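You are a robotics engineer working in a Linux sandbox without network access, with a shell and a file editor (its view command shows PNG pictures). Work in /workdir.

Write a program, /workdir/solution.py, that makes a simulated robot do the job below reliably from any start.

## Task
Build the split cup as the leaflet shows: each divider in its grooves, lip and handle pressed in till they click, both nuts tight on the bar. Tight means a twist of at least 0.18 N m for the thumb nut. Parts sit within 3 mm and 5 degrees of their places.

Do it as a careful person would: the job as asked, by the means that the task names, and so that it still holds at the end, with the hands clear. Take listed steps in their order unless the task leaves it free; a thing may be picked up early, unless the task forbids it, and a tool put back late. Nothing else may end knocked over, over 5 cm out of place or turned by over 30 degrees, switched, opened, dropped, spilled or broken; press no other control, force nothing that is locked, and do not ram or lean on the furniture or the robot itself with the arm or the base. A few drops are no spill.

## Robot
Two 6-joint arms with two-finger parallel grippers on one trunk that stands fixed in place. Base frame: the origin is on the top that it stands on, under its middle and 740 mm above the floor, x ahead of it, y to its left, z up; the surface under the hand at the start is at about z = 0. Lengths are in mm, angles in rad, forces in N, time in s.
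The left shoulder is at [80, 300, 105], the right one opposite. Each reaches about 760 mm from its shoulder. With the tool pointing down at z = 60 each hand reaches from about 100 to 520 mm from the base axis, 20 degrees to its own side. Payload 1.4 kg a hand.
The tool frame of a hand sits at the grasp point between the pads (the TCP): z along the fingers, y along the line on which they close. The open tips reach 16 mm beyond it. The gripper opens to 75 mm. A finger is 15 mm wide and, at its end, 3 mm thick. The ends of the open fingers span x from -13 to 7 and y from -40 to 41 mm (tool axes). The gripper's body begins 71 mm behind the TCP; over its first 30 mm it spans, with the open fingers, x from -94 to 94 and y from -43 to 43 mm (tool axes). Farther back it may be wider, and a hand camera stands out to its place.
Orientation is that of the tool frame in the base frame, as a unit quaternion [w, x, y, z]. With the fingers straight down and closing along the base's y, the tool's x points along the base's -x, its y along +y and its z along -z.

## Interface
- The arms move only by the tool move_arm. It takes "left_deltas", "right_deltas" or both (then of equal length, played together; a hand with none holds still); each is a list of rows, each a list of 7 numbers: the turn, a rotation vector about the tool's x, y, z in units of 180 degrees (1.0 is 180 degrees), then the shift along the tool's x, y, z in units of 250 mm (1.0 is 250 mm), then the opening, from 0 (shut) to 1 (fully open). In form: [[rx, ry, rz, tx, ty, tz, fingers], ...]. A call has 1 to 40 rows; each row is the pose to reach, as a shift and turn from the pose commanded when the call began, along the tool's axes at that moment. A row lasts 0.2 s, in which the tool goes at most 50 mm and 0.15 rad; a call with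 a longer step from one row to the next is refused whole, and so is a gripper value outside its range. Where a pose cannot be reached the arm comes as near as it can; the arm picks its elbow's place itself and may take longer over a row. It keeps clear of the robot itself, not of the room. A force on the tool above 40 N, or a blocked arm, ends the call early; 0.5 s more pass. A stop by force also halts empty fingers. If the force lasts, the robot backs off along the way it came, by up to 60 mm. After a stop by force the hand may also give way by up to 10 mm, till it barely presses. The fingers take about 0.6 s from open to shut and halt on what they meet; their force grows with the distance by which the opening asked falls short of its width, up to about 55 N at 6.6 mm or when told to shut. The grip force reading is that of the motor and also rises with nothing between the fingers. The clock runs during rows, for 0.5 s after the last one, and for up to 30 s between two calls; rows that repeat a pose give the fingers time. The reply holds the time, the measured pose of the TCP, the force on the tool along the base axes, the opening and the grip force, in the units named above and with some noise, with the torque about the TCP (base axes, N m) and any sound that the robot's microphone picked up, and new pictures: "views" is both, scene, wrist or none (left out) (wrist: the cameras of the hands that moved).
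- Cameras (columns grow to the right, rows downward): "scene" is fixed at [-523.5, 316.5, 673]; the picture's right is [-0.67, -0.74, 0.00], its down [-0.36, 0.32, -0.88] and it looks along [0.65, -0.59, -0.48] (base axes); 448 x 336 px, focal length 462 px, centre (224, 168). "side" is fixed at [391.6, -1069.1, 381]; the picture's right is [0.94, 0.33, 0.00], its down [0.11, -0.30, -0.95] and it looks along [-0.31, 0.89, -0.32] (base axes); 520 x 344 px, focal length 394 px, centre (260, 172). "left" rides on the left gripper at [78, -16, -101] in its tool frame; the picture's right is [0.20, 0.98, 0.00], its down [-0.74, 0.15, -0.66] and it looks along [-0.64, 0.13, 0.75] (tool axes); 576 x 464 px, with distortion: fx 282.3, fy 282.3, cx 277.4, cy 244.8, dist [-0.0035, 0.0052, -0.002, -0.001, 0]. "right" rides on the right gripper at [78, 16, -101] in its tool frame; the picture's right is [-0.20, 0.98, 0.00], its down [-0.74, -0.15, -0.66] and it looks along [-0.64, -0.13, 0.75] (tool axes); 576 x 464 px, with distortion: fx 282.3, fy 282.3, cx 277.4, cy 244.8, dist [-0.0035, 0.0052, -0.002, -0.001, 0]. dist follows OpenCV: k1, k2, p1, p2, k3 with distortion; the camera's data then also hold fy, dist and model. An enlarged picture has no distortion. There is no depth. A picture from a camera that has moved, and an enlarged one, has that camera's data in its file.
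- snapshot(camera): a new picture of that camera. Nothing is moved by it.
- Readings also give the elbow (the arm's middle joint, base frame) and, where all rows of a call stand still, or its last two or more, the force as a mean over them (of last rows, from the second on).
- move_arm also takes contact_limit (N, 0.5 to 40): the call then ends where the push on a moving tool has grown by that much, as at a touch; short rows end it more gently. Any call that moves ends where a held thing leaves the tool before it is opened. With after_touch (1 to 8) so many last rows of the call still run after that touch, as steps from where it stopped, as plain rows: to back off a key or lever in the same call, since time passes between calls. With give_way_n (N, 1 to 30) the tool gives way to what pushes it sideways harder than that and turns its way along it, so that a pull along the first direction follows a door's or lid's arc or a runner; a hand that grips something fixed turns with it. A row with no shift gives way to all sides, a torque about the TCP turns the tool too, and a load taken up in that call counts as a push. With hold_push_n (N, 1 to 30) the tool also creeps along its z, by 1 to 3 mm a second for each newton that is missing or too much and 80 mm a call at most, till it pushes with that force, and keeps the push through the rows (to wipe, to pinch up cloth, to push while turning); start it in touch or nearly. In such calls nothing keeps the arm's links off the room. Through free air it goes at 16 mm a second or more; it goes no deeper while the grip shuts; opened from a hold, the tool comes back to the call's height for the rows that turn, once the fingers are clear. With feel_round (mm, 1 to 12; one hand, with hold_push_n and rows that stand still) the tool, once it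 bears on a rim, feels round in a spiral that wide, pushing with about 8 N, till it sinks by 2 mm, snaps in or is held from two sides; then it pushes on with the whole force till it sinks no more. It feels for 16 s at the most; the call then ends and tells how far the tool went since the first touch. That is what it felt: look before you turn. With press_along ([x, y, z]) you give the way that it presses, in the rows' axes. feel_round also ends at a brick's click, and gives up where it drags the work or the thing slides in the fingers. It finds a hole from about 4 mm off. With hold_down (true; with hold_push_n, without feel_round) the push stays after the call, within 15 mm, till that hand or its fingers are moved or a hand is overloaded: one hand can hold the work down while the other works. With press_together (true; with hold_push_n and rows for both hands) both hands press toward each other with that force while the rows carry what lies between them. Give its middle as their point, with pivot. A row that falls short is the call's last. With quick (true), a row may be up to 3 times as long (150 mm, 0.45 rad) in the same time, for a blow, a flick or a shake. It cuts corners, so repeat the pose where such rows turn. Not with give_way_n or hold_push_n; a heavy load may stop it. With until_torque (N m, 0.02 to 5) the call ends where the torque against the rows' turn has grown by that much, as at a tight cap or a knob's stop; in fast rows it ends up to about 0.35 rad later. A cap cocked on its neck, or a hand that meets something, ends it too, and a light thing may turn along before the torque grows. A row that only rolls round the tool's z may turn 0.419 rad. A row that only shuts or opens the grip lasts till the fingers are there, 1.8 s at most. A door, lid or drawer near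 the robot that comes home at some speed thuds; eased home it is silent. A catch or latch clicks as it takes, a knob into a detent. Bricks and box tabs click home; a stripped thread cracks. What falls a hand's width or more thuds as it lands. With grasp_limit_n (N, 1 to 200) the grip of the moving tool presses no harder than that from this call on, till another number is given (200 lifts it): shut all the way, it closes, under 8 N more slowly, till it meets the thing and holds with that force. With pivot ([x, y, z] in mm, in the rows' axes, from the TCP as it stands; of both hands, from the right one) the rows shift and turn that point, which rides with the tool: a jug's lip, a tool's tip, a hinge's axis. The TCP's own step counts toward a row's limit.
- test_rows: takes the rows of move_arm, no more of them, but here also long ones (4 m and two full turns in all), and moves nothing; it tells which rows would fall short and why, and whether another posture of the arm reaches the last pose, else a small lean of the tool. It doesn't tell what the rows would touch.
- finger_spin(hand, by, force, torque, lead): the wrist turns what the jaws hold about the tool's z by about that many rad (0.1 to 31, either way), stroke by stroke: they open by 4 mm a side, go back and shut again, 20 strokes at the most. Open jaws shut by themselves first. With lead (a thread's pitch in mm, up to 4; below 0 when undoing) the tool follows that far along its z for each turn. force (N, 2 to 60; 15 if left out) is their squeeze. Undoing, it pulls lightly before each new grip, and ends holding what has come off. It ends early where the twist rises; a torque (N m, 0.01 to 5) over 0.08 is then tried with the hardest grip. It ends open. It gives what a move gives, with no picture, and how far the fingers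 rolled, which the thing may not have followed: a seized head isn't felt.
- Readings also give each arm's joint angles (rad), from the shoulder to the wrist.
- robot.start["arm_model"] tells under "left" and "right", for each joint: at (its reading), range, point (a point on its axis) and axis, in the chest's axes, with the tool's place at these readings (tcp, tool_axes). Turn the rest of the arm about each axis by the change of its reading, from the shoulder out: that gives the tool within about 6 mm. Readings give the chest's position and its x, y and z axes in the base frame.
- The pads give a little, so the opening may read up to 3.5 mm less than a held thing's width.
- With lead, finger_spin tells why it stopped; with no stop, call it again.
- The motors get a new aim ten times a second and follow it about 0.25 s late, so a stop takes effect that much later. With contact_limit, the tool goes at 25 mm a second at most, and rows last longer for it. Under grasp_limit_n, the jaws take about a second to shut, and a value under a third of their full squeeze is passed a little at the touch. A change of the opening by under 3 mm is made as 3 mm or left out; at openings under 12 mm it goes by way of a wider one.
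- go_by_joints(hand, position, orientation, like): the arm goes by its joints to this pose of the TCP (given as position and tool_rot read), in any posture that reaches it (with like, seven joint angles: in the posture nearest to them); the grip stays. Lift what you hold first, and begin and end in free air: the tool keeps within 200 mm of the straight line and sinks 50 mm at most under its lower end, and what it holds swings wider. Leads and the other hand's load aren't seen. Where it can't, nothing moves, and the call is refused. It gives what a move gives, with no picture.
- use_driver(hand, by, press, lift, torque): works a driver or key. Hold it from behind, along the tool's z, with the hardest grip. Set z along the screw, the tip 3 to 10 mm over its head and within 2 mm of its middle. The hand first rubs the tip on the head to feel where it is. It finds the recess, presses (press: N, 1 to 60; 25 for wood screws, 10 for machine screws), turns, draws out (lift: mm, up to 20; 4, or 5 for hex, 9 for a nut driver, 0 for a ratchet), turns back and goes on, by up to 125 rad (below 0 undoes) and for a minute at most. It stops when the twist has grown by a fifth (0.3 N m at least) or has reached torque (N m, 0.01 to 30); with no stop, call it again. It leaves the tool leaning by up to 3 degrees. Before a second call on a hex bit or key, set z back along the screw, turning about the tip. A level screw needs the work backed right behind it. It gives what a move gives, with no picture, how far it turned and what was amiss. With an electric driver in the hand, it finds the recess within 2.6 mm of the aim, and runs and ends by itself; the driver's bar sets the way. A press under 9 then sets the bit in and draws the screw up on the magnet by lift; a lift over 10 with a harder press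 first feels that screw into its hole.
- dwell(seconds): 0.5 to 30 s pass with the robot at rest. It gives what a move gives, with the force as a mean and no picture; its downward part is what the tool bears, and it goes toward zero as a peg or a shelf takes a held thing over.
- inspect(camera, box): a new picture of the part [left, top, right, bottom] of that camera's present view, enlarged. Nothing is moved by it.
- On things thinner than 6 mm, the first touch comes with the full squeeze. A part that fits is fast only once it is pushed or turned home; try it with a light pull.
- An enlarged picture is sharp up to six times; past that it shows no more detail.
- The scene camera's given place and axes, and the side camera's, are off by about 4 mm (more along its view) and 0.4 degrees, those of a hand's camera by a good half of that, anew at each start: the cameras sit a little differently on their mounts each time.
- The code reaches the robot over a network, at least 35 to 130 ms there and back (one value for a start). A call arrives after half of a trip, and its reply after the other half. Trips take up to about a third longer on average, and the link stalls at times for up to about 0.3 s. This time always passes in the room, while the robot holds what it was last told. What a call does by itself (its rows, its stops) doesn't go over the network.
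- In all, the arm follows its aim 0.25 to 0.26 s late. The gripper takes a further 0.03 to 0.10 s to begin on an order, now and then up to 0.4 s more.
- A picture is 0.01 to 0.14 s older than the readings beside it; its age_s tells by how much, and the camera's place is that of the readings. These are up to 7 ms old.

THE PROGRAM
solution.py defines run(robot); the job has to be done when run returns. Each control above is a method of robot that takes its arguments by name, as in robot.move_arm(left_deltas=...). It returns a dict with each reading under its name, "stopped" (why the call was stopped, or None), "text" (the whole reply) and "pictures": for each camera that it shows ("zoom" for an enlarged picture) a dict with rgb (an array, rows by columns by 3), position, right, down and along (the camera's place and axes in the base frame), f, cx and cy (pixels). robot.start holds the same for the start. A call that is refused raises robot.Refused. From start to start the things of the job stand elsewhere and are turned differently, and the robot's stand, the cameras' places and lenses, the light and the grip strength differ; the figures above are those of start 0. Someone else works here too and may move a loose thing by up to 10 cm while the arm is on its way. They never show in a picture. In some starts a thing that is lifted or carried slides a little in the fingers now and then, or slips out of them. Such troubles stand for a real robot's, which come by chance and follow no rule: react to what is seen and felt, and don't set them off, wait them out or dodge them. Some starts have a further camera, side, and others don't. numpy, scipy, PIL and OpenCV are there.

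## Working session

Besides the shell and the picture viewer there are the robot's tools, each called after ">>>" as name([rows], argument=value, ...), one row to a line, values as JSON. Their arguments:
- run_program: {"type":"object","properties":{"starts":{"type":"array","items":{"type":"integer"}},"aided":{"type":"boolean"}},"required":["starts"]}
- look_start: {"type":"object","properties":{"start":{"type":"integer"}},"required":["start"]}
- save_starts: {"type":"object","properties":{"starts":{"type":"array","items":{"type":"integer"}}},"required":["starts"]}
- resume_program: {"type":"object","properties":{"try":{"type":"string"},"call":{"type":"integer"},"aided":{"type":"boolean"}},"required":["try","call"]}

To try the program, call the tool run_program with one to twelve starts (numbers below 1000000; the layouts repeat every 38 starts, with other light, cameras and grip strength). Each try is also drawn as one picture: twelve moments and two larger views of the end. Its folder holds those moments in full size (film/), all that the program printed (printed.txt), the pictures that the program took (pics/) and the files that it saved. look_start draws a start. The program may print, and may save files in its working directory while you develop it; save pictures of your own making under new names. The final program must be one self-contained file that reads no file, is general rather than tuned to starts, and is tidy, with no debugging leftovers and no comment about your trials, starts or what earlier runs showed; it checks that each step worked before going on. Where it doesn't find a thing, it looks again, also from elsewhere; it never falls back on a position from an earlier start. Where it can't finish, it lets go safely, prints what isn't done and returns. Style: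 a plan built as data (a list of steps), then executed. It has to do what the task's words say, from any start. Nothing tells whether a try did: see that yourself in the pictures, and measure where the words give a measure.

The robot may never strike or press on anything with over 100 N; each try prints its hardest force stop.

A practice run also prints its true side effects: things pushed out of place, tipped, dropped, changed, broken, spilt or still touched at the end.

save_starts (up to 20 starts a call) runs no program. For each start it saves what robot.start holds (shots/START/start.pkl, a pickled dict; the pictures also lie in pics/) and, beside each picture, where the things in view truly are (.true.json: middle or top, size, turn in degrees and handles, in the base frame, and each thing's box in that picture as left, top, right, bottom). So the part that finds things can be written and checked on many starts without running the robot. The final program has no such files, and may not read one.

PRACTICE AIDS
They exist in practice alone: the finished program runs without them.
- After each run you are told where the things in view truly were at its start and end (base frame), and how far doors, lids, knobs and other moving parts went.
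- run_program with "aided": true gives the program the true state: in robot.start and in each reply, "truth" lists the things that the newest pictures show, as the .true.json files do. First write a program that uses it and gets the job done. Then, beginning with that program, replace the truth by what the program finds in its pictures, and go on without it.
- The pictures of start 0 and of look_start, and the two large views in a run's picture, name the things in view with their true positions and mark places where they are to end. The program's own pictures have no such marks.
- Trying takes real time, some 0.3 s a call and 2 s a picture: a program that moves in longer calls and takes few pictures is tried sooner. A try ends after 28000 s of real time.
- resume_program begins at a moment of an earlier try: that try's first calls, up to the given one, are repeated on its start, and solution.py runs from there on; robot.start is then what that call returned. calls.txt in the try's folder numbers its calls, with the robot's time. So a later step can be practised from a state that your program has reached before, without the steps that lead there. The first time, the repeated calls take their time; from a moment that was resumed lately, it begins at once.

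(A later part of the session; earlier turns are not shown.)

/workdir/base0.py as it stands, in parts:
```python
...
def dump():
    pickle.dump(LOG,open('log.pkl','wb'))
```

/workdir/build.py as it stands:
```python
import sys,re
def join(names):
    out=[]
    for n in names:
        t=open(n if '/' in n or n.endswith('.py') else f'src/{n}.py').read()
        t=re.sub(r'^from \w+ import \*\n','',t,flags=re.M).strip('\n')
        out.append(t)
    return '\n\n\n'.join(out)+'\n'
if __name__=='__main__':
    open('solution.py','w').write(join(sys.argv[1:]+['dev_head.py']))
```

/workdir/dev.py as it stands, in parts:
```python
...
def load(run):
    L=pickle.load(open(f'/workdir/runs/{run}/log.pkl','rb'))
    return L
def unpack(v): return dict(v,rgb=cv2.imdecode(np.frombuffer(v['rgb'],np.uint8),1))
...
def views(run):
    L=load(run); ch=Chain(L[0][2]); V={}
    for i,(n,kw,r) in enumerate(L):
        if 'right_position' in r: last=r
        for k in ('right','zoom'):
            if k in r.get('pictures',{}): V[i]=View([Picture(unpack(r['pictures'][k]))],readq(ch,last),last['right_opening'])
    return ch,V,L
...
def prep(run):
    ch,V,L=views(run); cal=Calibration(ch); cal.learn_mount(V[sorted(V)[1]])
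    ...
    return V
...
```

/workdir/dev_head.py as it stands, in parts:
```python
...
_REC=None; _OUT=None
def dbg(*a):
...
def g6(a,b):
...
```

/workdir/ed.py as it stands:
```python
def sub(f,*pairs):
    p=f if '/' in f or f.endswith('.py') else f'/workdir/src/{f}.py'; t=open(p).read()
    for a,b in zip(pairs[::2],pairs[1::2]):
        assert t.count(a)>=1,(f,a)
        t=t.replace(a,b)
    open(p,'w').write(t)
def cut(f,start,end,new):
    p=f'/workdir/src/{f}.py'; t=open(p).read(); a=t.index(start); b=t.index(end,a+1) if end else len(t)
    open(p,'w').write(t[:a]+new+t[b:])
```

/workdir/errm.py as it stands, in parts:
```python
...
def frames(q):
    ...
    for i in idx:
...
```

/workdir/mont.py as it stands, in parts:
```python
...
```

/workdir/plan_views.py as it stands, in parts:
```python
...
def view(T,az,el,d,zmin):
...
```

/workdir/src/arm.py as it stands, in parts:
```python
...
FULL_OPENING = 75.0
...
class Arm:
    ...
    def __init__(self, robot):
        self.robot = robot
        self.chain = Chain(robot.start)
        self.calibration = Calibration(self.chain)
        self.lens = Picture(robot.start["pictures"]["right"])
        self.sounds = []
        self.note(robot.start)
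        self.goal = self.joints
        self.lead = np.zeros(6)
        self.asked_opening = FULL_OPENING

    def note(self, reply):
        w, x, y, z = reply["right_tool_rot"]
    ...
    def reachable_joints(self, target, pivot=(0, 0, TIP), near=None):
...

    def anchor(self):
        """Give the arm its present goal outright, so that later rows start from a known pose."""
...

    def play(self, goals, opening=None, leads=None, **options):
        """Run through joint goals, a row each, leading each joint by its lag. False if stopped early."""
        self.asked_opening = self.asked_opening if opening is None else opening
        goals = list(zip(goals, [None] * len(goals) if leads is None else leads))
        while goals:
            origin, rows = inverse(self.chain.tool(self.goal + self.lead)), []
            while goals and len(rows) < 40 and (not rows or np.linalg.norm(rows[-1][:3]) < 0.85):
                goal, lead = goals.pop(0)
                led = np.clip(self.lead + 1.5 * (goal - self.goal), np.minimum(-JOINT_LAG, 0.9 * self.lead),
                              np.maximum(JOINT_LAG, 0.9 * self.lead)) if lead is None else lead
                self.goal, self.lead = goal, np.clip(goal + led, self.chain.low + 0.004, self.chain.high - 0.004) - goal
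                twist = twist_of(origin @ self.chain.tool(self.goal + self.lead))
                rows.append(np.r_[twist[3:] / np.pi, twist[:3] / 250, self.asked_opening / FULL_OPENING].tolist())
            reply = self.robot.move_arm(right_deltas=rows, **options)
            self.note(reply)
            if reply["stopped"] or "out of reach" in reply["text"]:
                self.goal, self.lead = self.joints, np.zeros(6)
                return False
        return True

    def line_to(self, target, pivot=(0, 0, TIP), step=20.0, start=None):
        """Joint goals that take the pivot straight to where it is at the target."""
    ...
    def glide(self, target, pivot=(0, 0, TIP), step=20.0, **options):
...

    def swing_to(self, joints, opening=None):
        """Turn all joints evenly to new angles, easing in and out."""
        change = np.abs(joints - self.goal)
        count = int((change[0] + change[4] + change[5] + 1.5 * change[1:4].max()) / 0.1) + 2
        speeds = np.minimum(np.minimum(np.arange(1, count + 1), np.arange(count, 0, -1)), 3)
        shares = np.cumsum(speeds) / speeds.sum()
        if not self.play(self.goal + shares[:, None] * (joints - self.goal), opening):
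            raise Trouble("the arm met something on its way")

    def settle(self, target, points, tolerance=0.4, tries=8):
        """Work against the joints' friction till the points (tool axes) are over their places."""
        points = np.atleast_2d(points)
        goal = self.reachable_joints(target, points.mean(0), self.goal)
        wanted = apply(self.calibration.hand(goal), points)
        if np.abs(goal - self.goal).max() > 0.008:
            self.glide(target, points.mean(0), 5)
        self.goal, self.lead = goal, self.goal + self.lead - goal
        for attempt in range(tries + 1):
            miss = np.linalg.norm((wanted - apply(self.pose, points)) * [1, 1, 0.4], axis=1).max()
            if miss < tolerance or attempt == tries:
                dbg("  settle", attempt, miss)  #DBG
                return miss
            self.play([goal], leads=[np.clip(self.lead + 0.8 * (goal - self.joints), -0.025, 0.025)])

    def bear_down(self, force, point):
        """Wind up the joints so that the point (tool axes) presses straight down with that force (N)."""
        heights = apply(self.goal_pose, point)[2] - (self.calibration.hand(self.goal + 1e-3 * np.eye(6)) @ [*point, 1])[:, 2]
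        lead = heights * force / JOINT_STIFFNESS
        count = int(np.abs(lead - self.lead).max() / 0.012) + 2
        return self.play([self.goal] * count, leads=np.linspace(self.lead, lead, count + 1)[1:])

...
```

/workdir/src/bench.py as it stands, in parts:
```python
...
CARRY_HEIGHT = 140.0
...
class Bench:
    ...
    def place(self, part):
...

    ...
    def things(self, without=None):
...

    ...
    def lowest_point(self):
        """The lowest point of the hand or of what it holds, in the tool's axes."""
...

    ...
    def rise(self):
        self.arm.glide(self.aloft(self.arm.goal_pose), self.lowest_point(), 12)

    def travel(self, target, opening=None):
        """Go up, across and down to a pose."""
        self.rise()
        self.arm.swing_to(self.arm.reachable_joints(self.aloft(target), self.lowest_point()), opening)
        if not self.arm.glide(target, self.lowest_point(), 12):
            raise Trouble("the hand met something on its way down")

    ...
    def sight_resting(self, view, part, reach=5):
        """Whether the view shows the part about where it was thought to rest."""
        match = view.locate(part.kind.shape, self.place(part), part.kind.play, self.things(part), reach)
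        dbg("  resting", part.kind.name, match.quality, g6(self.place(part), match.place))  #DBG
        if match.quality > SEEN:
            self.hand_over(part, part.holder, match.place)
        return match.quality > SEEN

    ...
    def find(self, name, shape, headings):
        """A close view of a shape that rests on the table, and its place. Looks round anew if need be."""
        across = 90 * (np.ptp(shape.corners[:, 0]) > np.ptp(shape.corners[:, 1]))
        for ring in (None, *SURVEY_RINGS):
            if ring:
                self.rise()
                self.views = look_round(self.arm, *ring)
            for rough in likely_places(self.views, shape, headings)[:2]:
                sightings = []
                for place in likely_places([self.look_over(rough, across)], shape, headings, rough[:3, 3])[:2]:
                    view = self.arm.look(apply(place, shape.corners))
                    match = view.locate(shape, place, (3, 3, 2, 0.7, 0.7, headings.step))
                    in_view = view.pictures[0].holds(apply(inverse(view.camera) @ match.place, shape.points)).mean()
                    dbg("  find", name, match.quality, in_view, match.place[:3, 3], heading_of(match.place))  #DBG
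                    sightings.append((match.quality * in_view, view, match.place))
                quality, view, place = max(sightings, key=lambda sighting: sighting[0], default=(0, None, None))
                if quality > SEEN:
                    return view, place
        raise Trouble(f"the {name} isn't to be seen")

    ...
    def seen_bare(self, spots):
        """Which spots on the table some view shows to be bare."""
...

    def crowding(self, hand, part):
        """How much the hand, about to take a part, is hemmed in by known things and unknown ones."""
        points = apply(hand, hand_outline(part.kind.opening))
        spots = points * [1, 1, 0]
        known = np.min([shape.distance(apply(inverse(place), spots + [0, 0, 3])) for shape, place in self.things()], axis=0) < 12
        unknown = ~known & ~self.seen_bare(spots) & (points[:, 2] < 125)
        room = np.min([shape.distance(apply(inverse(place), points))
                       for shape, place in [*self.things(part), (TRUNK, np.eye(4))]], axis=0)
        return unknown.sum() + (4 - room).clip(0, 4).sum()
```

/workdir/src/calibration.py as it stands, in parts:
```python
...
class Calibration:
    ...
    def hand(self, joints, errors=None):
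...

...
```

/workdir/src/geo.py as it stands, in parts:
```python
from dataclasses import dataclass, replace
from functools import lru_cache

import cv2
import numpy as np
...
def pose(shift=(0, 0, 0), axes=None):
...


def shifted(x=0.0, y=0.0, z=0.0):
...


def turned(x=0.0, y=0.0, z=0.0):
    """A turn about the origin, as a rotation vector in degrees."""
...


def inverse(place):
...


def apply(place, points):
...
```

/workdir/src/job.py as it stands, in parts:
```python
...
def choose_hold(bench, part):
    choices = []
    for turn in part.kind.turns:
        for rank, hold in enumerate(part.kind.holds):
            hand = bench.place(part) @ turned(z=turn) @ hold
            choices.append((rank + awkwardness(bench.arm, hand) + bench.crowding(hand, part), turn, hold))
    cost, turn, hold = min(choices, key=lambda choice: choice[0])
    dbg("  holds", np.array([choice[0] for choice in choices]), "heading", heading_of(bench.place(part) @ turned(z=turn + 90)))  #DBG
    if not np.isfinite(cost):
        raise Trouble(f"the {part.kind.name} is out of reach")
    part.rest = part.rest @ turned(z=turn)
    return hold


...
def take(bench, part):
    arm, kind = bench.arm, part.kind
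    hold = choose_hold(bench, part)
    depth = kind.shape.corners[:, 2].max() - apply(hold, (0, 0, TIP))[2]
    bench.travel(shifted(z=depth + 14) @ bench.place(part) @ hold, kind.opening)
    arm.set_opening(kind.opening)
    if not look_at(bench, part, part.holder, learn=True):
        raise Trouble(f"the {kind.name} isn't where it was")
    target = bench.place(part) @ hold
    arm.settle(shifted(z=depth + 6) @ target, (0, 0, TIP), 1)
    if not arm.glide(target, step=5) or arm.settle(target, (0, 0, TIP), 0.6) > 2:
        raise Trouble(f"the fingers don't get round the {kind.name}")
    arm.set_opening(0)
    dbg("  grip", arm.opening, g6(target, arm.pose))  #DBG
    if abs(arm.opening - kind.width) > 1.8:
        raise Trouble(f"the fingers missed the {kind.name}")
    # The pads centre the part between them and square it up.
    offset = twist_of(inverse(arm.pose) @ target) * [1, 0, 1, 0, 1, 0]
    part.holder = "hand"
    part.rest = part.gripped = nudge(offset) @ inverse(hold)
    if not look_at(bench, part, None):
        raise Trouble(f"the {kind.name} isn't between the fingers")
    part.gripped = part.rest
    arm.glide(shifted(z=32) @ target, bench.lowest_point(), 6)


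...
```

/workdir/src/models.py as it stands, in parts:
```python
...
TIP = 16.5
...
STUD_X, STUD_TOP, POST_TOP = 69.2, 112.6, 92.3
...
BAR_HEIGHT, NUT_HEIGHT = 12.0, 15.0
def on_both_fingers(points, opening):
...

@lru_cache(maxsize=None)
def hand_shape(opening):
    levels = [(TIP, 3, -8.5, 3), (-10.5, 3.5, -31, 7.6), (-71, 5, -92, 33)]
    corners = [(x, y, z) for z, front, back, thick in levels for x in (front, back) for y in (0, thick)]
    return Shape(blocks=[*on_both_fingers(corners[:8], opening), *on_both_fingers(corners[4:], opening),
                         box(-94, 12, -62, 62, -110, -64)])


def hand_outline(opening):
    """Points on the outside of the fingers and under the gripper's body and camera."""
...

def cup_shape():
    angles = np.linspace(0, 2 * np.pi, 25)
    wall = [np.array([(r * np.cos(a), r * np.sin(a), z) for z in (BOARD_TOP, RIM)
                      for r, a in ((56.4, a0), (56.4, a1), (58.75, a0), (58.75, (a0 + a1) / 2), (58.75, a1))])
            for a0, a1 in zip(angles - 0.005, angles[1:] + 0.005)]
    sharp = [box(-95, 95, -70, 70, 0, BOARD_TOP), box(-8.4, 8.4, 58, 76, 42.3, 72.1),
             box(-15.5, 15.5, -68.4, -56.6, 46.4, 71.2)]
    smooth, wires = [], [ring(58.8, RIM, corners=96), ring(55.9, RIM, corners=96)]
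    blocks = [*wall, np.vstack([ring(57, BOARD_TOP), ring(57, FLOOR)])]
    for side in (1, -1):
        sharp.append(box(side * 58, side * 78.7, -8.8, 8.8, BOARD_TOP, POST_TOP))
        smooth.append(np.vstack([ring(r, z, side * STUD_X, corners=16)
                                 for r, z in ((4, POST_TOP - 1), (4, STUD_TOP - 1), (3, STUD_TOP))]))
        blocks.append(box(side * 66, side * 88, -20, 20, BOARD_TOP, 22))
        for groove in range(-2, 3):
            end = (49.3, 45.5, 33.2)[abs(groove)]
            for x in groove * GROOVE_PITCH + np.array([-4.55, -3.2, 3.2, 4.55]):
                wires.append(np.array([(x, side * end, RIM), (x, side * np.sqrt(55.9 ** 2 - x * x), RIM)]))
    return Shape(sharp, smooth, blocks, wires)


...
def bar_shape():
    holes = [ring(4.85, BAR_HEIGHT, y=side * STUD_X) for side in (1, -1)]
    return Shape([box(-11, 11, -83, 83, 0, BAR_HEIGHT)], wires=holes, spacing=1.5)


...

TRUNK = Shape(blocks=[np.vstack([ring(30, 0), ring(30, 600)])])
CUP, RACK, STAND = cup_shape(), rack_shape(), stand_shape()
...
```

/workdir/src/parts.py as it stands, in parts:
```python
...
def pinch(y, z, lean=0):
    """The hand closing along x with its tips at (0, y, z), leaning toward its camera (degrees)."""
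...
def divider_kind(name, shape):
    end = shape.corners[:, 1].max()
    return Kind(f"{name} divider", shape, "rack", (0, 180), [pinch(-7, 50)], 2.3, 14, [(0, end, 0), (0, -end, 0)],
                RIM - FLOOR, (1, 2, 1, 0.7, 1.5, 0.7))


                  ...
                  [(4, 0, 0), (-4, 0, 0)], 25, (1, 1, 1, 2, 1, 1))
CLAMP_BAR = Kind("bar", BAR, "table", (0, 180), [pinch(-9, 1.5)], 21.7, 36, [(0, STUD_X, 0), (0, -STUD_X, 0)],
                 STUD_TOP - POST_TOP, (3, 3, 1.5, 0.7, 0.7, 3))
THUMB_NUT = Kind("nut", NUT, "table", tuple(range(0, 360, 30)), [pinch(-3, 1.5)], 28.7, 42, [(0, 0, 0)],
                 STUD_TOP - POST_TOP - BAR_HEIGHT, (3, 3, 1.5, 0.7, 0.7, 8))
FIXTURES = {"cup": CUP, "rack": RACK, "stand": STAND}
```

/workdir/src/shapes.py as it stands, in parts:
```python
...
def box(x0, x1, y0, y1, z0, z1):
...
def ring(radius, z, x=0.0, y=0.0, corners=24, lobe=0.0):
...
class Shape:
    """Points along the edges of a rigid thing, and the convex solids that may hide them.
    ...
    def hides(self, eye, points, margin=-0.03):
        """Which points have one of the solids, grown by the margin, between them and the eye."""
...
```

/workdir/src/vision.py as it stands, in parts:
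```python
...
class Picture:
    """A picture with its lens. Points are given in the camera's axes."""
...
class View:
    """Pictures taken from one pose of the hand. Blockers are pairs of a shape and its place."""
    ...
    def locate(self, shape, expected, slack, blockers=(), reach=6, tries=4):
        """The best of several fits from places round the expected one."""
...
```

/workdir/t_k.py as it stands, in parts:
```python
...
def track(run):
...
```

View /workdir/pics/a.png

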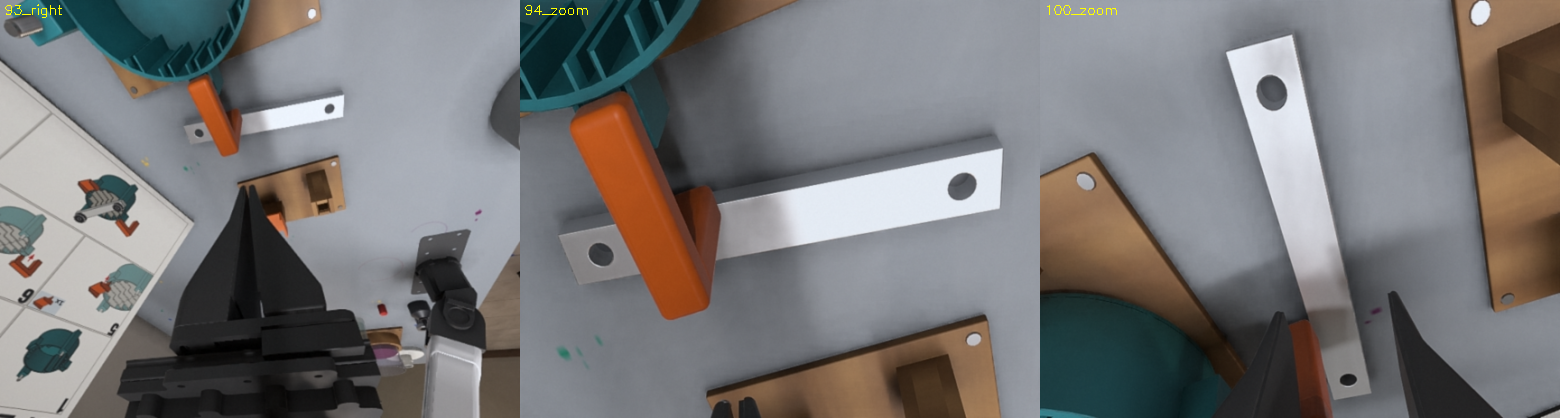

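View /workdir/runs/014_start1/film.png

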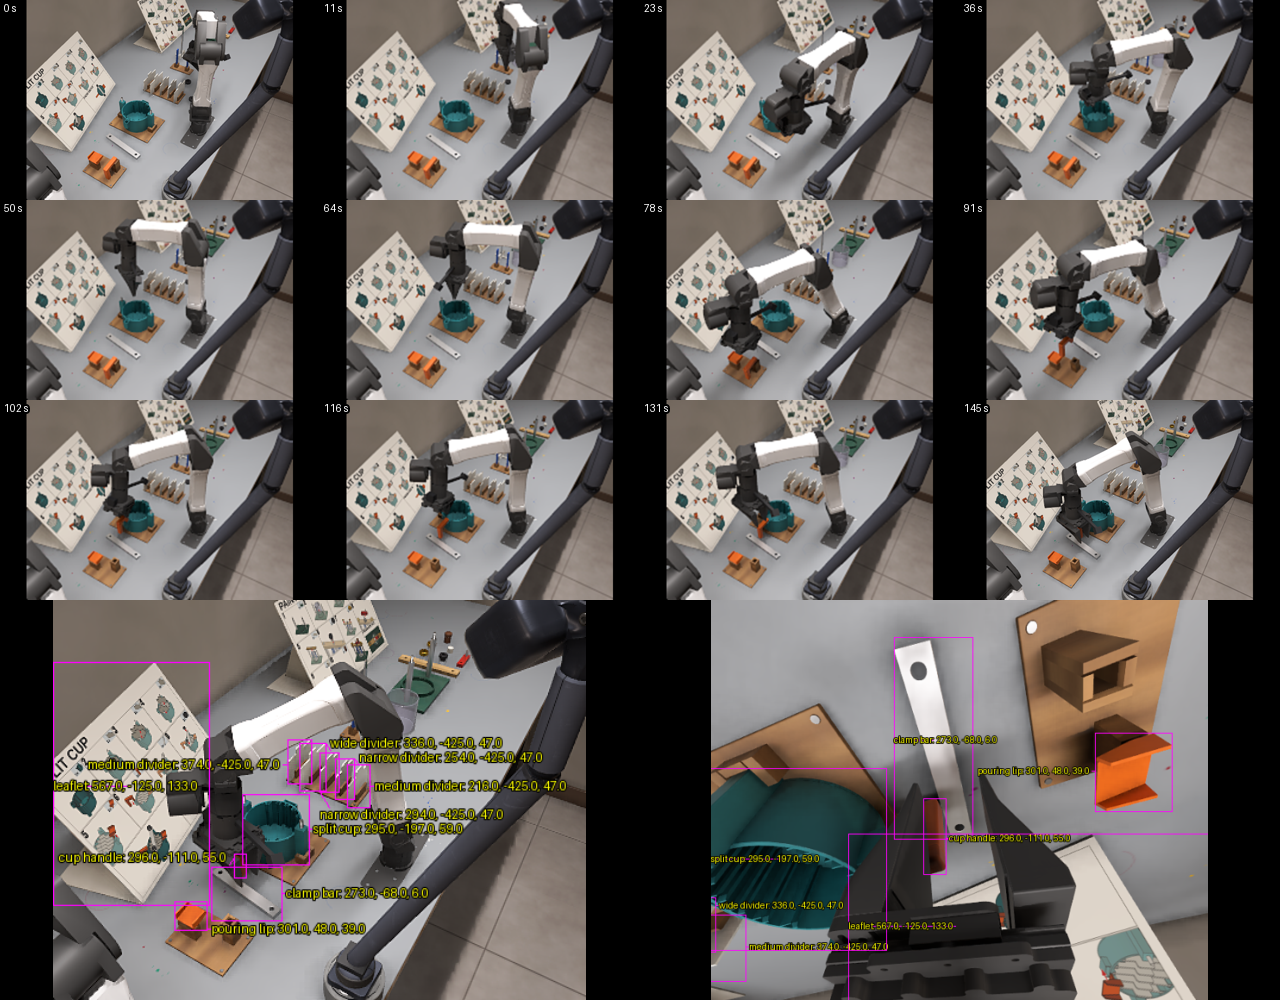

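```bash
cd /workdir && cat > t.py <<'E'
from dev import *
V=prep('014_start1')
def hs(opening):
    levels = [(TIP, 3, -8.5, 3), (-10.5, 3.5, -31, 7.6), (-36, 4, -56, 18.5), (-71, 5, -92, 22)]
    corners = [(x, y, z) for z, front, back, thick in levels for x in (front, back) for y in (0, thick)]
    return Shape(blocks=[*(f for k in (0,4,8) for f in on_both_fingers(corners[k:k+8], opening)), box(-94, 8, -45, 45, -110, -68)])
L=load('014_start1'); ims=[]
for pic,op in [(V[93].pictures[0],V[93].opening),(Picture(unpack(L[0][2]['pictures']['right'])),75)]:
    u,v=np.meshgrid(np.arange(576),np.arange(464)); rays=np.dstack([(u-pic.centre[0])/pic.focal[0],(v-pic.centre[1])/pic.focal[1],np.ones_like(u)]).reshape(-1,3)*400
    h=hs(op).hides(V[93].camera[:3,3],apply(V[93].camera,rays),.8).reshape(464,576).astype(np.uint8)
    im=cv2.LUT(pic.rgb[:,:,::-1].copy(),(255*(np.arange(256)/255)**.6).astype(np.uint8)); im[(h-cv2.erode(h,np.ones((3,3))))>0]=(0,255,0); ims.append(im)
cv2.imwrite('pics/a.png',np.hstack(ims))
E
python t.py; ls runs/014_start1/film
```

```text
00_0s.png
01_11s.png
02_23s.png
03_36s.png
04_50s.png
05_64s.png
06_78s.png
07_91s.png
08_102s.png
09_116s.png
10_131s.png
11_145s.png
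```

View /workdir/pics/a.png

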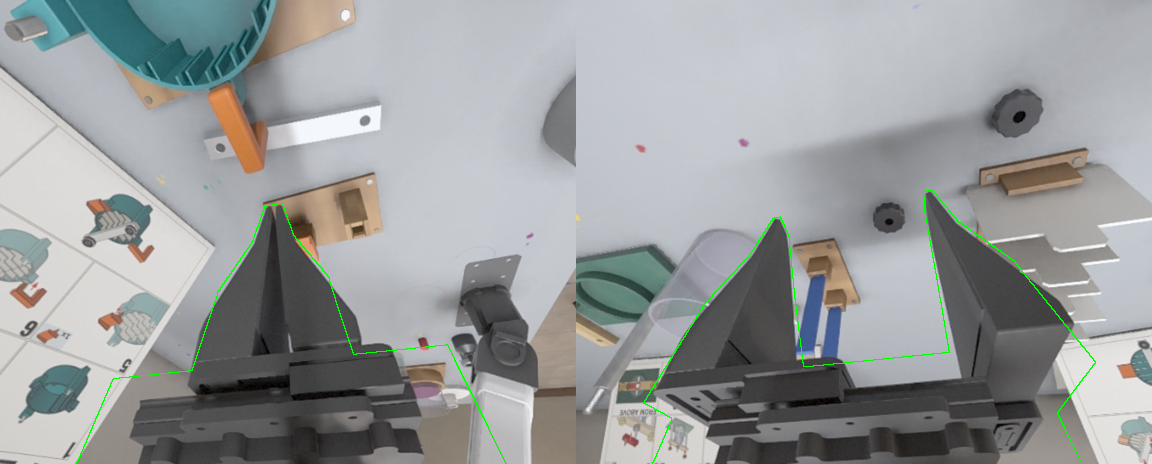

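```bash
cd /workdir && python - <<'E'
from ed import *
cut('models','@lru_cache','def cup_shape','''@lru_cache(maxsize=None)
def hand_shape(opening, with_camera=False):
    levels = [(TIP, 3, -8.5, 3), (-10.5, 3.5, -31, 7.6), (-36, 4, -56, 18.5), (-71, 5, -92, 27)]
    corners = [(x, y, z) for z, front, back, thick in levels for x in (front, back) for y in (0, thick)]
    fingers = [piece for first in (0, 4, 8) for piece in on_both_fingers(corners[first:first + 8], opening)]
    return Shape(blocks=[*fingers, box(-94, 8, -45, 45, -180, -68), *[box(8, 98, -12, 42, -125, -82)] * with_camera])


''')
sub('models','TRUNK = Shape(blocks=[np.vstack([ring(30, 0), ring(30, 600)])])','TRUNK = Shape(smooth=[np.vstack([ring(28, 0), ring(28, 350)])], spacing=8)')
sub('parts','[pinch(-9, 1.5)], 21.7, 36, [(0, STUD_X, 0), (0, -STUD_X, 0)],\n                 STUD','''
                 [pinch(y, 2, lean) for lean in (0, 15, 30) for y in (-9, 6, -24, 20, -38, 33, 46, -52, 58)],
                 21.7, 33, [(0, STUD_X, 0), (0, -STUD_X, 0)], STUD''','(0, 180), \n','(0, 180),\n','[pinch(-3, 1.5)], 28.7, 42','[pinch(-3, 2)], 28.7, 40')
sub('arm','''        self.asked_opening = FULL_OPENING
''','''        self.asked_opening = FULL_OPENING
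        self.adrift = True
''','''        self.lead = np.zeros(6)

    def play''','''        self.lead, self.adrift = np.zeros(6), False

    def play''','''self.goal, self.lead = self.joints, np.zeros(6)''','''self.goal, self.lead, self.adrift = self.joints, np.zeros(6), True''',
'''    def swing_to''','''    def lower(self, target, pivot=(0, 0, TIP)):
        """Glide slowly, and stop at a touch. Tells whether the hand got there."""
        free = self.glide(target, pivot, 5, contact_limit=12)
        return free and (apply(self.pose, pivot) - apply(self.goal_pose, pivot))[2] < 4.5

    def swing_to''')
cut('arm','    def settle','    def bear_down','''    def settle(self, target, points, tolerance, tries=8):
        """Work against the joints' friction till the points (tool axes) are over their places. Tells the miss."""
        points = np.atleast_2d(points)
        goal = self.reachable_joints(target, points.mean(0), self.goal)
        wanted = apply(self.calibration.hand(goal), points)
        if np.abs(goal - self.goal).max() > 0.008 and not self.glide(target, points.mean(0), 5):
            return np.inf
        self.goal, self.lead = goal, self.goal + self.lead - goal
        for attempt in range(tries + 1):
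            miss = np.linalg.norm((wanted - apply(self.pose, points)) * [1, 1, 0.4], axis=1).max()
            lead = np.clip(self.lead + 0.8 * (goal - self.joints), -0.025, 0.025)
            if miss < tolerance or attempt == tries or not self.play([goal], leads=[lead]):
                dbg("  settle", attempt, miss)  #DBG
                return miss

''')
sub('bench','''self.lowest_point(), 12)

    def travel''','''self.lowest_point(), 12)
        if self.arm.adrift:
            self.arm.anchor()

    def travel''','if not self.arm.glide(target, self.lowest_point(), 12):','if not self.arm.lower(target, self.lowest_point()):',
'''                    match = view.locate(shape, place, (3, 3, 2, 0.7, 0.7, headings.step))''','''                    match = view.locate(shape, place, (3, 3, 2, 0.7, 0.7, headings.step), self.things())''')
cut('bench','    def crowding',None,'''    def room_round(self, points, without=None):
        return np.min([shape.distance(apply(inverse(place), points)) for shape, place in self.things(without)], axis=0)

    def room_for_hand(self, hand, opening, part):
        solid = hand_shape(opening, with_camera=True)
        edges = np.vstack([apply(place, shape.points) for shape, place in [*self.things(part), (TRUNK, np.eye(4))]])
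        return min(solid.distance(apply(inverse(hand), edges)).min(), self.room_round(apply(hand, solid.corners), part).min())

    def crowding(self, hand, part):
        """How much the hand, about to take a part, is hemmed in by known things and by unknown ones."""
        body = apply(hand, [(x, y, -68) for x in np.linspace(-100, 100, 13) for y in (-50, -30, 0, 30, 50)])
        spots = body * [1, 1, 0]
        unknown = (body[:, 2] < CARRY_HEIGHT) & (self.room_round(spots + [0, 0, 3]) > 12) & ~self.seen_bare(spots)
        room = self.room_for_hand(hand, part.kind.opening, part)
        return unknown.sum() + 3 * max(0, 8 - room) + 100 * (room < 0)

    def way_out(self, part):
        """A shift that lifts a held part just off the table and takes it from under what overhangs it."""
        points, best = apply(self.place(part), part.kind.shape.points[::3]), (-np.inf, None)
        for distance, direction in [(0, 0), *product((15, 30, 45, 60), range(0, 360, 30))]:
            shift = apply(turned(z=direction), (distance, 0, 7))
            rising = np.vstack([points + shift + [0, 0, z] for z in range(0, 110, 12)])
            room = min(self.room_round(rising, part).min(),
                       *(self.room_for_hand(pose(shift * share) @ self.arm.pose, round(self.arm.opening), part) for share in (0.5, 1)))
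            if room > best[0] + 1:
                best = room, shift
            if room > 6:
                break
        dbg("  way out", *best)  #DBG
        return best[1]
''')
sub('geo','from functools import lru_cache\n','from functools import lru_cache\nfrom itertools import product\n')
sub('job','(rank + awk','(0.5 * rank + awk','if not np.isfinite(cost):','if cost > 100:','is out of reach','leaves the hand no room',
'if not arm.glide(target, step=5) or','if not arm.lower(target) or',
'''    part.holder = "hand"
''','''    source, part.holder = part.holder, "hand"
''','''    arm.glide(shifted(z=32) @ target''','''    if source == "table":
        shift = bench.way_out(part)
        arm.glide(shifted(z=shift[2]) @ target, step=4)
        target = pose(shift) @ target
        arm.glide(target, step=6)
    arm.glide(shifted(z=32) @ target''')
E
python build.py $(cat LIB) exp/nut0.py
```

```text
(no output)
```

>>> run_program(starts=[1], aided=true)

```text
start 1: the program ran to its end; ended at 78 s after 52 calls; force stops 0; side effects: none; picture: runs/015_start1/film.png
truly, at the start (base frame, mm): narrow divider middle [254.0, -425.0, 47.0], turned -90.0 degrees; medium divider middle [374.0, -425.0, 47.0], turned -90.0 degrees; wide divider middle [336.0, -425.0, 47.0], turned -90.0 degrees; medium divider middle [216.0, -425.0, 47.0], turned -90.0 degrees; narrow divider middle [294.0, -425.0, 47.0], turned -90.0 degrees; clamp bar middle [273.0, -68.0, 6.0], turned -98.0 degrees; thumb nut middle [230.0, -545.0, 8.0], turned -63.0 degrees; thumb nut middle [159.0, -443.0, 8.0], turned -104.0 degrees; cup handle middle [231.0, 50.0, 42.0], turned -90.0 degrees; pouring lip middle [301.0, 48.0, 39.0], turned -90.0 degrees; scraper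 middle [278.0, -630.0, 61.0], turned -90.0 degrees; scraper middle [338.0, -630.0, 61.0], turned -90.0 degrees; beaker middle [253.0, -730.0, 45.0], turned -90.0 degrees; flat stick middle [235.0, 505.0, 109.0], turned 180.0 degrees; drip glass middle [218.0, 505.0, 50.0], turned -90.0 degrees; paddle middle [363.0, -730.0, 83.0], turned -90.0 degrees
truly, at the end (base frame, mm): narrow divider middle [254.0, -425.0, 47.0], turned -90.0 degrees; medium divider middle [374.0, -425.0, 47.0], turned -90.0 degrees; wide divider middle [336.0, -425.0, 47.0], turned -90.0 degrees; medium divider middle [216.0, -425.0, 47.0], turned -90.0 degrees; narrow divider middle [294.0, -425.0, 47.0], turned -90.0 degrees; clamp bar middle [273.0, -68.0, 6.0], turned -98.0 degrees; thumb nut middle [230.0, -545.0, 8.0], turned -63.0 degrees; thumb nut middle [159.0, -443.0, 8.0], turned -104.0 degrees; cup handle middle [231.0, 50.0, 42.0], turned -90.0 degrees; pouring lip middle [301.0, 48.0, 39.0], turned -90.0 degrees; flat stick middle [235.0, 505.0, 109.0], turned 180.0 degrees; split cup middle [295.0, -196.0, 59.0], turned -90.0 degrees; drip glass middle [218.0, 505.0, 50.0], turned -90.0 degrees; spout cap middle [153.0, 435.0, 11.0], turned -90.0 degrees; spout middle [78.0, 450.0, 26.0], turned -90.0 degrees; leaflet middle [567.0, -125.0, 133.0], turned -76.0 degrees
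Traceback (most recent call last):
  File "solution.py", line 1450, in run
    try: _run(_REC)
         ~~~~^^^^^^
  File "solution.py", line 1396, in run
    click_in(bench,CUP_HANDLE,shifted(0,66.8,47))
    ~~~~~~~~^^^^^^^^^^^^^^^^^^^^^^^^^^^^^^^^^^^^^
  File "solution.py", line 1377, in click_in
    arm, part = bench.arm, pick(bench, kind)
                           ~~~~^^^^^^^^^^^^^
  File "solution.py", line 1357, in pick
    take(bench, part)
    ~~~~^^^^^^^^^^^^^
  File "solution.py", line 1268, in take
    bench.travel(shifted(z=depth + 14) @ bench.place(part) @ hold, kind.opening)
    ~~~~~~~~~~~~^^^^^^^^^^^^^^^^^^^^^^^^^^^^^^^^^^^^^^^^^^^^^^^^^^^^^^^^^^^^^^^^
  File "solution.py", line 1066, in travel
    raise Trouble("the hand met something on its way down")
<run_path>.Trouble: the hand met something on its way down

cpu 9 calls 53 pictures 20
```

```bash
cd /workdir && cut -c1-220 runs/015_start1/debug.txt | grep -v -e settle -e '\] cup ' | sed 's/  */ /g' | sed -n '/SEATED handle/,$p' | head -130
```

```text
(no output)
```

```bash
cd /workdir && tail -3 runs/015_start1/debug.txt; cat > t.py <<'E'
from dev import *
from t_k import track
L=load('015_start1')
T={i:a for i,a,b in track('015_start1')}
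for i in range(49,53):
    r=L[i][2]
    if 'right_position' in r: print(i,r['right_position'],r['right_wrist_force'],r['right_torque'],T.get(i,0)*1000,len(L[i][1]['right_deltas']))
E
python t.py
```

```text
[49]   find stand 0.45 1.0 [289.39  53.    -0.37] -0.09
[49]   holds [16.37 18.82] heading 89.95
[52]   >> {'stopped': "stopped in row 2 (right hand): the force on the tool changed by as much as was asked; the commanded pose now lies on the row's line, as far along as the tool got", 'stopped in row 2 (right hand)': "the force on the tool changed by as much as was asked; the commanded pose now lies on the row's line, as far along as the tool got"}
50 [275.7, 6.4, 177.7] [-1.2, -2.9, -1.4] [-0.02, 0.06, 0.02] [ 1.6   3.22  0.21 -8.21 -1.94 -7.31] 1
51 [244.5, 16.0, 159.7] [-3.6, -7.7, -3.7] [-0.02, -0.08, 0.0] [ 2.81  3.79  0.83 -0.11 -4.54  4.78] 4
52 [244.9, 16.2, 158.7] [-0.5, -1.6, -1.0] [-0.02, -0.07, 0.02] 0 11
```

```bash
cd /workdir && python - <<'E'
from ed import *
cut('arm','    def lower','    def swing_to','''    def lower(self, target, pivot=(0, 0, TIP)):
        """Glide down in short stages, and stop where the hand is held up. Tells whether it got there."""
        goals = self.line_to(target, pivot, 4)
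        for first in range(0, len(goals), 3):
            if not self.play(goals[first:first + 3]) or (apply(self.pose, pivot) - apply(self.goal_pose, pivot))[2] > 5:
                dbg("  HELD UP", g6(self.goal_pose, self.pose))  #DBG
                return False
        return True

''')
E
python build.py $(cat LIB) exp/nut0.py
```

```text
(no output)
```

>>> run_program(starts=[1], aided=true)

```text
start 1: the program ran to its end; ended at 201 s after 172 calls; force stops 0; side effects: none; picture: runs/016_start1/film.png
truly, at the start (base frame, mm): narrow divider middle [254.0, -425.0, 47.0], turned -90.0 degrees; medium divider middle [374.0, -425.0, 47.0], turned -90.0 degrees; wide divider middle [336.0, -425.0, 47.0], turned -90.0 degrees; medium divider middle [216.0, -425.0, 47.0], turned -90.0 degrees; narrow divider middle [294.0, -425.0, 47.0], turned -90.0 degrees; clamp bar middle [273.0, -68.0, 6.0], turned -98.0 degrees; thumb nut middle [230.0, -545.0, 8.0], turned -63.0 degrees; thumb nut middle [159.0, -443.0, 8.0], turned -104.0 degrees; cup handle middle [231.0, 50.0, 42.0], turned -90.0 degrees; pouring lip middle [301.0, 48.0, 39.0], turned -90.0 degrees; scraper middle [278.0, -630.0, 61.0], turned -90.0 degrees; scraper middle [338.0, -630.0, 61.0], turned -90.0 degrees; beaker middle [253.0, -730.0, 45.0], turned -90.0 degrees; flat stick middle [235.0, 505.0, 109.0], turned 180.0 degrees; drip glass middle [218.0, 505.0, 50.0], turned -90.0 degrees; paddle middle [363.0, -730.0, 83.0], turned -90.0 degrees
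truly, at the end (base frame, mm): narrow divider middle [254.0, -425.0, 47.0], turned -90.0 degrees; medium divider middle [374.0, -425.0, 47.0], turned -90.0 degrees; wide divider middle [336.0, -425.0, 47.0], turned -90.0 degrees; medium divider middle [216.0, -425.0, 47.0], turned -90.0 degrees; narrow divider middle [294.0, -425.0, 47.0], turned -90.0 degrees; clamp bar middle [294.0, -201.0, 99.0], turned -90.0 degrees; thumb nut middle [230.0, -545.0, 8.0], turned -63.0 degrees; thumb nut middle [159.0, -443.0, 8.0], turned -104.0 degrees; cup handle middle [294.0, -111.0, 55.0], turned -90.0 degrees; pouring lip middle [301.0, 48.0, 39.0], turned -90.0 degrees; split cup middle [294.0, -197.0, 59.0], turned -90.0 degrees; leaflet middle [567.0, -125.0, 133.0], turned -76.0 degrees; flat stick middle [235.0, 505.0, 109.0], turned 180.0 degrees; drip glass middle [218.0, 505.0, 50.0], turned -90.0 degrees; spout cap middle [153.0, 435.0, 11.0], turned -90.0 degrees; spout middle [78.0, 450.0, 26.0], turned -90.0 degrees
Traceback (most recent call last):
  File "solution.py", line 1454, in run
    try: _run(_REC)
         ~~~~^^^^^^
  File "solution.py", line 1401, in run
    slide_in(bench,CLAMP_BAR,shifted(z=POST_TOP)@turned(z=90))
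    ~~~~~~~~^^^^^^^^^^^^^^^^^^^^^^^^^^^^^^^^^^^^^^^^^^^^^^^^^^
  File "solution.py", line 1377, in slide_in
    let_go(bench, part, seat)
    ~~~~~~^^^^^^^^^^^^^^^^^^^
  File "solution.py", line 1356, in let_go
    raise Trouble(f"the {part.kind.name} isn't in its place")
<run_path>.Trouble: the bar isn't in its place

cpu 15 calls 173 pictures 46
```

```bash
cd /workdir && cut -c1-220 runs/016_start1/debug.txt | grep -v -e settle -e '\] cup ' | sed 's/  */ /g' | sed -n '/SEATED handle/,$p' | head -130
```

```text
[107] SEATED handle True [-0.13 0.55 -0.14] [ 0.26 -0.14 -0.32]
[113] find bar 0.9 1.0 [290.17 -65.41 -1.31] 81.75
[114] find bar 0.15 1.0 [336.19 -81.05 0.65] -0.5
[114] holds [ inf inf inf inf inf inf 5.49 inf 6.3 inf inf inf inf inf inf inf inf inf inf inf inf inf inf inf inf inf inf 158.28 159.77 15
 5.03 163.43 163.43 155.58 163.45 24.25 166.04 165.77 8.16 152.96 31.79 166.41 10.17 168.95 11.21 170.69 171.08 12.75 172. ] heading -8.25
[128] resting bar 0.94 [ 1.67 -1.05 -1.63 0.73 -0.48 0.05]
[134] grip 21.4 [-0.94 -1.42 1.29 -0.26 0.14 0.26]
[135] held bar 0.86 [-0.38 0.31 -0.18 0.75 0.02 -0.4 ] slid 0.88 [ 0.02 0.19 -2.27 2.68 0. -0.02]
[135] way out 6.07 [12.99 7.5 7. ]
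[144] held bar 0.88 [-0.14 -0.43 0.56 -0.31 0.12 -0.19] slid 0.88 [-0.1 -0.68 0.56 -0.08 0.01 -0.1 ]
[144] fixture cup 0.86 [ 0.39 -0.29 -0.04 0.05 0.09 0.06]
[153] held bar 0.84 [-0.13 -0.45 0.67 -0.37 0.09 -0.14] slid 0.84 [-0.12 -1.22 0.83 0.19 0.01 -0.07]
[153] fixture cup 0.89 [-0.92 -0.72 0.02 -0.05 0.15 -0.13]
[153] lined up 1.0 [-0.46 0.68 26.74] [0.63 0.34 0.23]
[163] held bar 0.87 [-0.1 -0.53 0.81 -0.42 0.05 -0.16] slid 0.86 [-0.09 -1.1 0.94 -0.01 -0.01 -0.08]
[163] fixture cup 0.9 [ 0.25 0.49 0.29 0.07 -0.05 0.11]
[163] lined up 0.74 [ 0.45 -0.02 23.11] [ 0.2 0.01 -0.24]
[164] entered [-1.17 1.48 10.43] [0.42 0.02 0.11] [1. 0. 0.3]
[165] down [-0.04 0.25 1.41] [ 0.2 0.12 -0. ] [5.5 0.9 3.5]
[166] pressed 5 [ 0.15 1.62 -1.05] [-0.03 -0.12 -0.01] [-1.1 -0.5 3.9]
[172] fixture cup 0.88 [ 0.5 -0.29 -0.4 0.03 -0.49 0.2 ]
[172] resting bar 0.92 [ 1.25 -0.81 -2.58 -1.08 -0.27 0.28]
[172] SEATED bar True [ 0.81 1.24 -2.58] [ 0.27 -1.08 0.29]
```

```bash
cd /workdir && cat > t.py <<'E'
from dev import *
import itertools
ch,V,L=views('016_start1')
E
cat >> dev_head.py <<'E'
_SAVED=[]
def _wrap(cls,name):
    f=getattr(cls,name)
    def g(self,view,what,*a,**k):
        shape=FIXTURES[what] if isinstance(what,str) else what.kind.shape
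        get=lambda:self.frames[what] if isinstance(what,str) else self.place(what)
        names={id(v):n for n,v in globals().items() if isinstance(v,Shape)}
        rec=dict(call=len(_REC.log)-1,n=len(view.pictures),fn=name,shape=names[id(shape)],before=get(),hand=view.hand,camera=view.camera,opening=view.opening,blockers=[(names[id(s)],p) for s,p in self.things(what)])
        _SAVED.append(rec)
        try: return f(self,view,what,*a,**k)
        finally: rec['after']=rec['camera']@inverse(view.camera)@get(); _pk.dump(_SAVED,open('fits.pkl','wb'))
    setattr(cls,name,g)
for _n in ('sight_fixture','sight_resting','sight_held'): _wrap(Bench,_n)
E
cat >> dev.py <<'E'
def fits(run):
    import models; L=load(run); F=pickle.load(open(f'/workdir/runs/{run}/fits.pkl','rb'))
    for f in F:
        f['mk']=lambda f=f:View([Picture(unpack(list(L[i][2]['pictures'].values())[0])) for i in range(f['call']-f['n']+1,f['call']+1)],None,f['opening'],f['hand'],f['camera'])
        f['sh']=getattr(models,f['shape']); f['bl']=[(getattr(models,n),p) for n,p in f['blockers']]
    return F
E
python - <<'E'
from ed import *
sub('models','box(-11, 11, -83, 83, 0, BAR_HEIGHT)','box(-10.85, 10.85, -82.8, 82.8, 0, BAR_HEIGHT)')
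sub('bench','''        match = view.locate(part.kind.shape, self.place(part), part.kind.play, self.things(part), reach)''','''        play = (0.7, 1, 2, 1.5, 0.7, part.kind.play[5]) if part.holder == "cup" else part.kind.play
        match = view.locate(part.kind.shape, self.place(part), play, self.things(part), reach)''')
E
python build.py $(cat LIB) exp/nut0.py
```

```text
(no output)
```

>>> run_program(starts=[1], aided=true)

```text
start 1: the program ran to its end; ended at 287 s after 254 calls; force stops 0; side effects: split nut0 is still touched; picture: runs/017_start1/film.png
truly, at the start (base frame, mm): narrow divider middle [254.0, -425.0, 47.0], turned -90.0 degrees; medium divider middle [374.0, -425.0, 47.0], turned -90.0 degrees; wide divider middle [336.0, -425.0, 47.0], turned -90.0 degrees; medium divider middle [216.0, -425.0, 47.0], turned -90.0 degrees; narrow divider middle [294.0, -425.0, 47.0], turned -90.0 degrees; clamp bar middle [273.0, -68.0, 6.0], turned -98.0 degrees; thumb nut middle [230.0, -545.0, 8.0], turned -63.0 degrees; thumb nut middle [159.0, -443.0, 8.0], turned -104.0 degrees; cup handle middle [231.0, 50.0, 42.0], turned -90.0 degrees; pouring lip middle [301.0, 48.0, 39.0], turned -90.0 degrees; scraper middle [278.0, -630.0, 61.0], turned -90.0 degrees; scraper middle [338.0, -630.0, 61.0], turned -90.0 degrees; beaker middle [253.0, -730.0, 45.0], turned -90.0 degrees; flat stick middle [235.0, 505.0, 109.0], turned 180.0 degrees; drip glass middle [218.0, 505.0, 50.0], turned -90.0 degrees; paddle middle [363.0, -730.0, 83.0], turned -90.0 degrees
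truly, at the end (base frame, mm): narrow divider middle [254.0, -425.0, 47.0], turned -90.0 degrees; medium divider middle [374.0, -425.0, 47.0], turned -90.0 degrees; wide divider middle [336.0, -425.0, 47.0], turned -90.0 degrees; medium divider middle [216.0, -425.0, 47.0], turned -90.0 degrees; narrow divider middle [294.0, -425.0, 47.0], turned -90.0 degrees; clamp bar middle [296.0, -199.0, 99.0], turned -90.0 degrees; thumb nut middle [365.0, -200.0, 119.0], turned -115.0 degrees; thumb nut middle [159.0, -443.0, 8.0], turned -104.0 degrees; cup handle middle [296.0, -110.0, 55.0], turned -90.0 degrees; pouring lip middle [301.0, 48.0, 39.0], turned -90.0 degrees; split cup middle [296.0, -196.0, 59.0], turned -90.0 degrees; leaflet middle [567.0, -125.0, 133.0], turned -76.0 degrees; flat stick middle [235.0, 505.0, 109.0], turned 180.0 degrees; drip glass middle [218.0, 505.0, 50.0], turned -90.0 degrees; spout cap middle [153.0, 435.0, 11.0], turned -90.0 degrees; spout middle [78.0, 450.0, 26.0], turned -90.0 degrees
Traceback (most recent call last):
  File "solution.py", line 1455, in run
    try: _run(_REC)
         ~~~~^^^^^^
  File "solution.py", line 1415, in run
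    ok=arm.play(arc(a,a-60,h-3,h-3,6 if h>1.5 else 2),until_torque=.3); a-=60
                ~~~^^^^^^^^^^^^^^^^^^^^^^^^^^^^^^^^^^
  File "solution.py", line 1411, in arc
    for a,z in zip(np.linspace(a0,a1,n+1)[1:],np.linspace(z0,z1,n+1)[1:]): q.append(arm.reachable_joints(base@shifted(z=z)@turned(z=a)@hold,foot,q[-1]))
                                                                                    ~~~~~~~~~~~~~~~~~~~~^^^^^^^^^^^^^^^^^^^^^^^^^^^^^^^^^^^^^^^^^^^^^^^
  File "solution.py", line 760, in reachable_joints
    raise Trouble("a place is out of the arm's reach")
<run_path>.Trouble: a place is out of the arm's reach

cpu 18 calls 255 pictures 62
```

```bash
cd /workdir && cut -c1-220 runs/017_start1/debug.txt | grep -v -e settle -e '\] cup ' | sed 's/  */ /g' | sed -n '/SEATED bar/,$p' | head -130
```

```text
[193] SEATED bar True [ 0.71 0.62 -1.03] [ 1.74 -1.21 0.08]
[199] find nut 0.82 1.0 [ 174.92 -441.06 0.24] 15.23
[200] find nut 0.86 1.0 [ 244.08 -542.9 1.74] -4.07
[200] holds [ inf inf inf inf 1.94 0.2 7.02 5. 5. 0.06 1.43 2.64] heading -4.07
[214] resting nut 0.92 [ 0.21 -1.05 -0.47 -0.08 0.05 0.4 ]
[222] grip 28.6 [ 0.73 -0.43 -0.39 -0.09 -0.25 0.1 ]
[223] held nut 0.91 [-0.1 -0.19 -0.44 0.07 -0. -0.03] slid 0.92 [-0. 0.45 -1.36 0.22 -0. -0. ]
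[223] way out 180.04 [0. 0. 7.]
[232] held nut 0.7 [-0.04 -0.09 -0.04 -0.27 0. -0.02] slid 0.7 [-0.03 -0.11 -0.05 -0.35 -0. -0. ]
[232] fixture cup 0.78 [-1.19 0.48 -0.2 -0.17 -0.22 0.24]
[239] held nut 0.68 [-0.02 -0.08 -0.05 -0.3 -0.01 -0.01] slid 0.68 [-0.03 -0.21 0.05 -0.48 -0.01 -0. ]
[239] fixture cup 0.78 [ 0.1 -0.78 -0.33 0.09 0. -0.21]
[239] lined up 1.46 [ 0.59 1.34 14.33] [-0.02 0.01 0.36]
[247] held nut 0.65 [-0.01 -0.74 -0.48 -0.04 0.02 -0.06] slid 0.65 [-0.01 -2.7 1.17 -2.93 -0. -0.01]
[247] fixture cup 0.79 [ 0.54 -0.1 0.39 -0.23 -0.15 -0.2 ]
[247] lined up 0.7 [-0.57 -0.41 9.84] [ 0.81 -0.09 0.16]
[248] entered [0.5 1.1 8.44] [ 0.04 -0.27 0.03] [7.7 1.2 3.2]
[250] held nut 0.67 [ 0.07 -0.64 -0.54 -0.16 0.03 -0.05] slid 0.65 [ 0. -1.62 0.2 -1.77 0. -0.01]
[250] fixture cup 0.79 [-0.16 1.16 -0.15 -0.03 -0.1 0.3 ]
[250] on [-0.19 -0.18 8.4 ] [ 0. -0.2 -0.26]
[251] ext picture
[252] turn 0 -60 True [ 0.39 -1.36 7.81 -0.19 -0.1 0.49] lag [-2.02 5. 1.71 -4.32 0.39 13.48] [-2.6 -1.6 0.8] [0.27 0.1 0.06]
[253] turn 0 -120 True [ 0.94 0.47 7.69 0.03 -0.37 0.02] lag [-3.51 -1.65 11.67 -6.31 -2.42 3.97] [6.5 0.7 3.7] [0.16 0.14 0.08]
[254] turn 0 -180 True [-0.32 1.41 7.48 0.42 0.24 0.19] lag [-2.4 -0.41 10.49 -6.28 -0.39 7.93] [11.2 1.7 6.1] [-0.22 0.33 0.12]
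```

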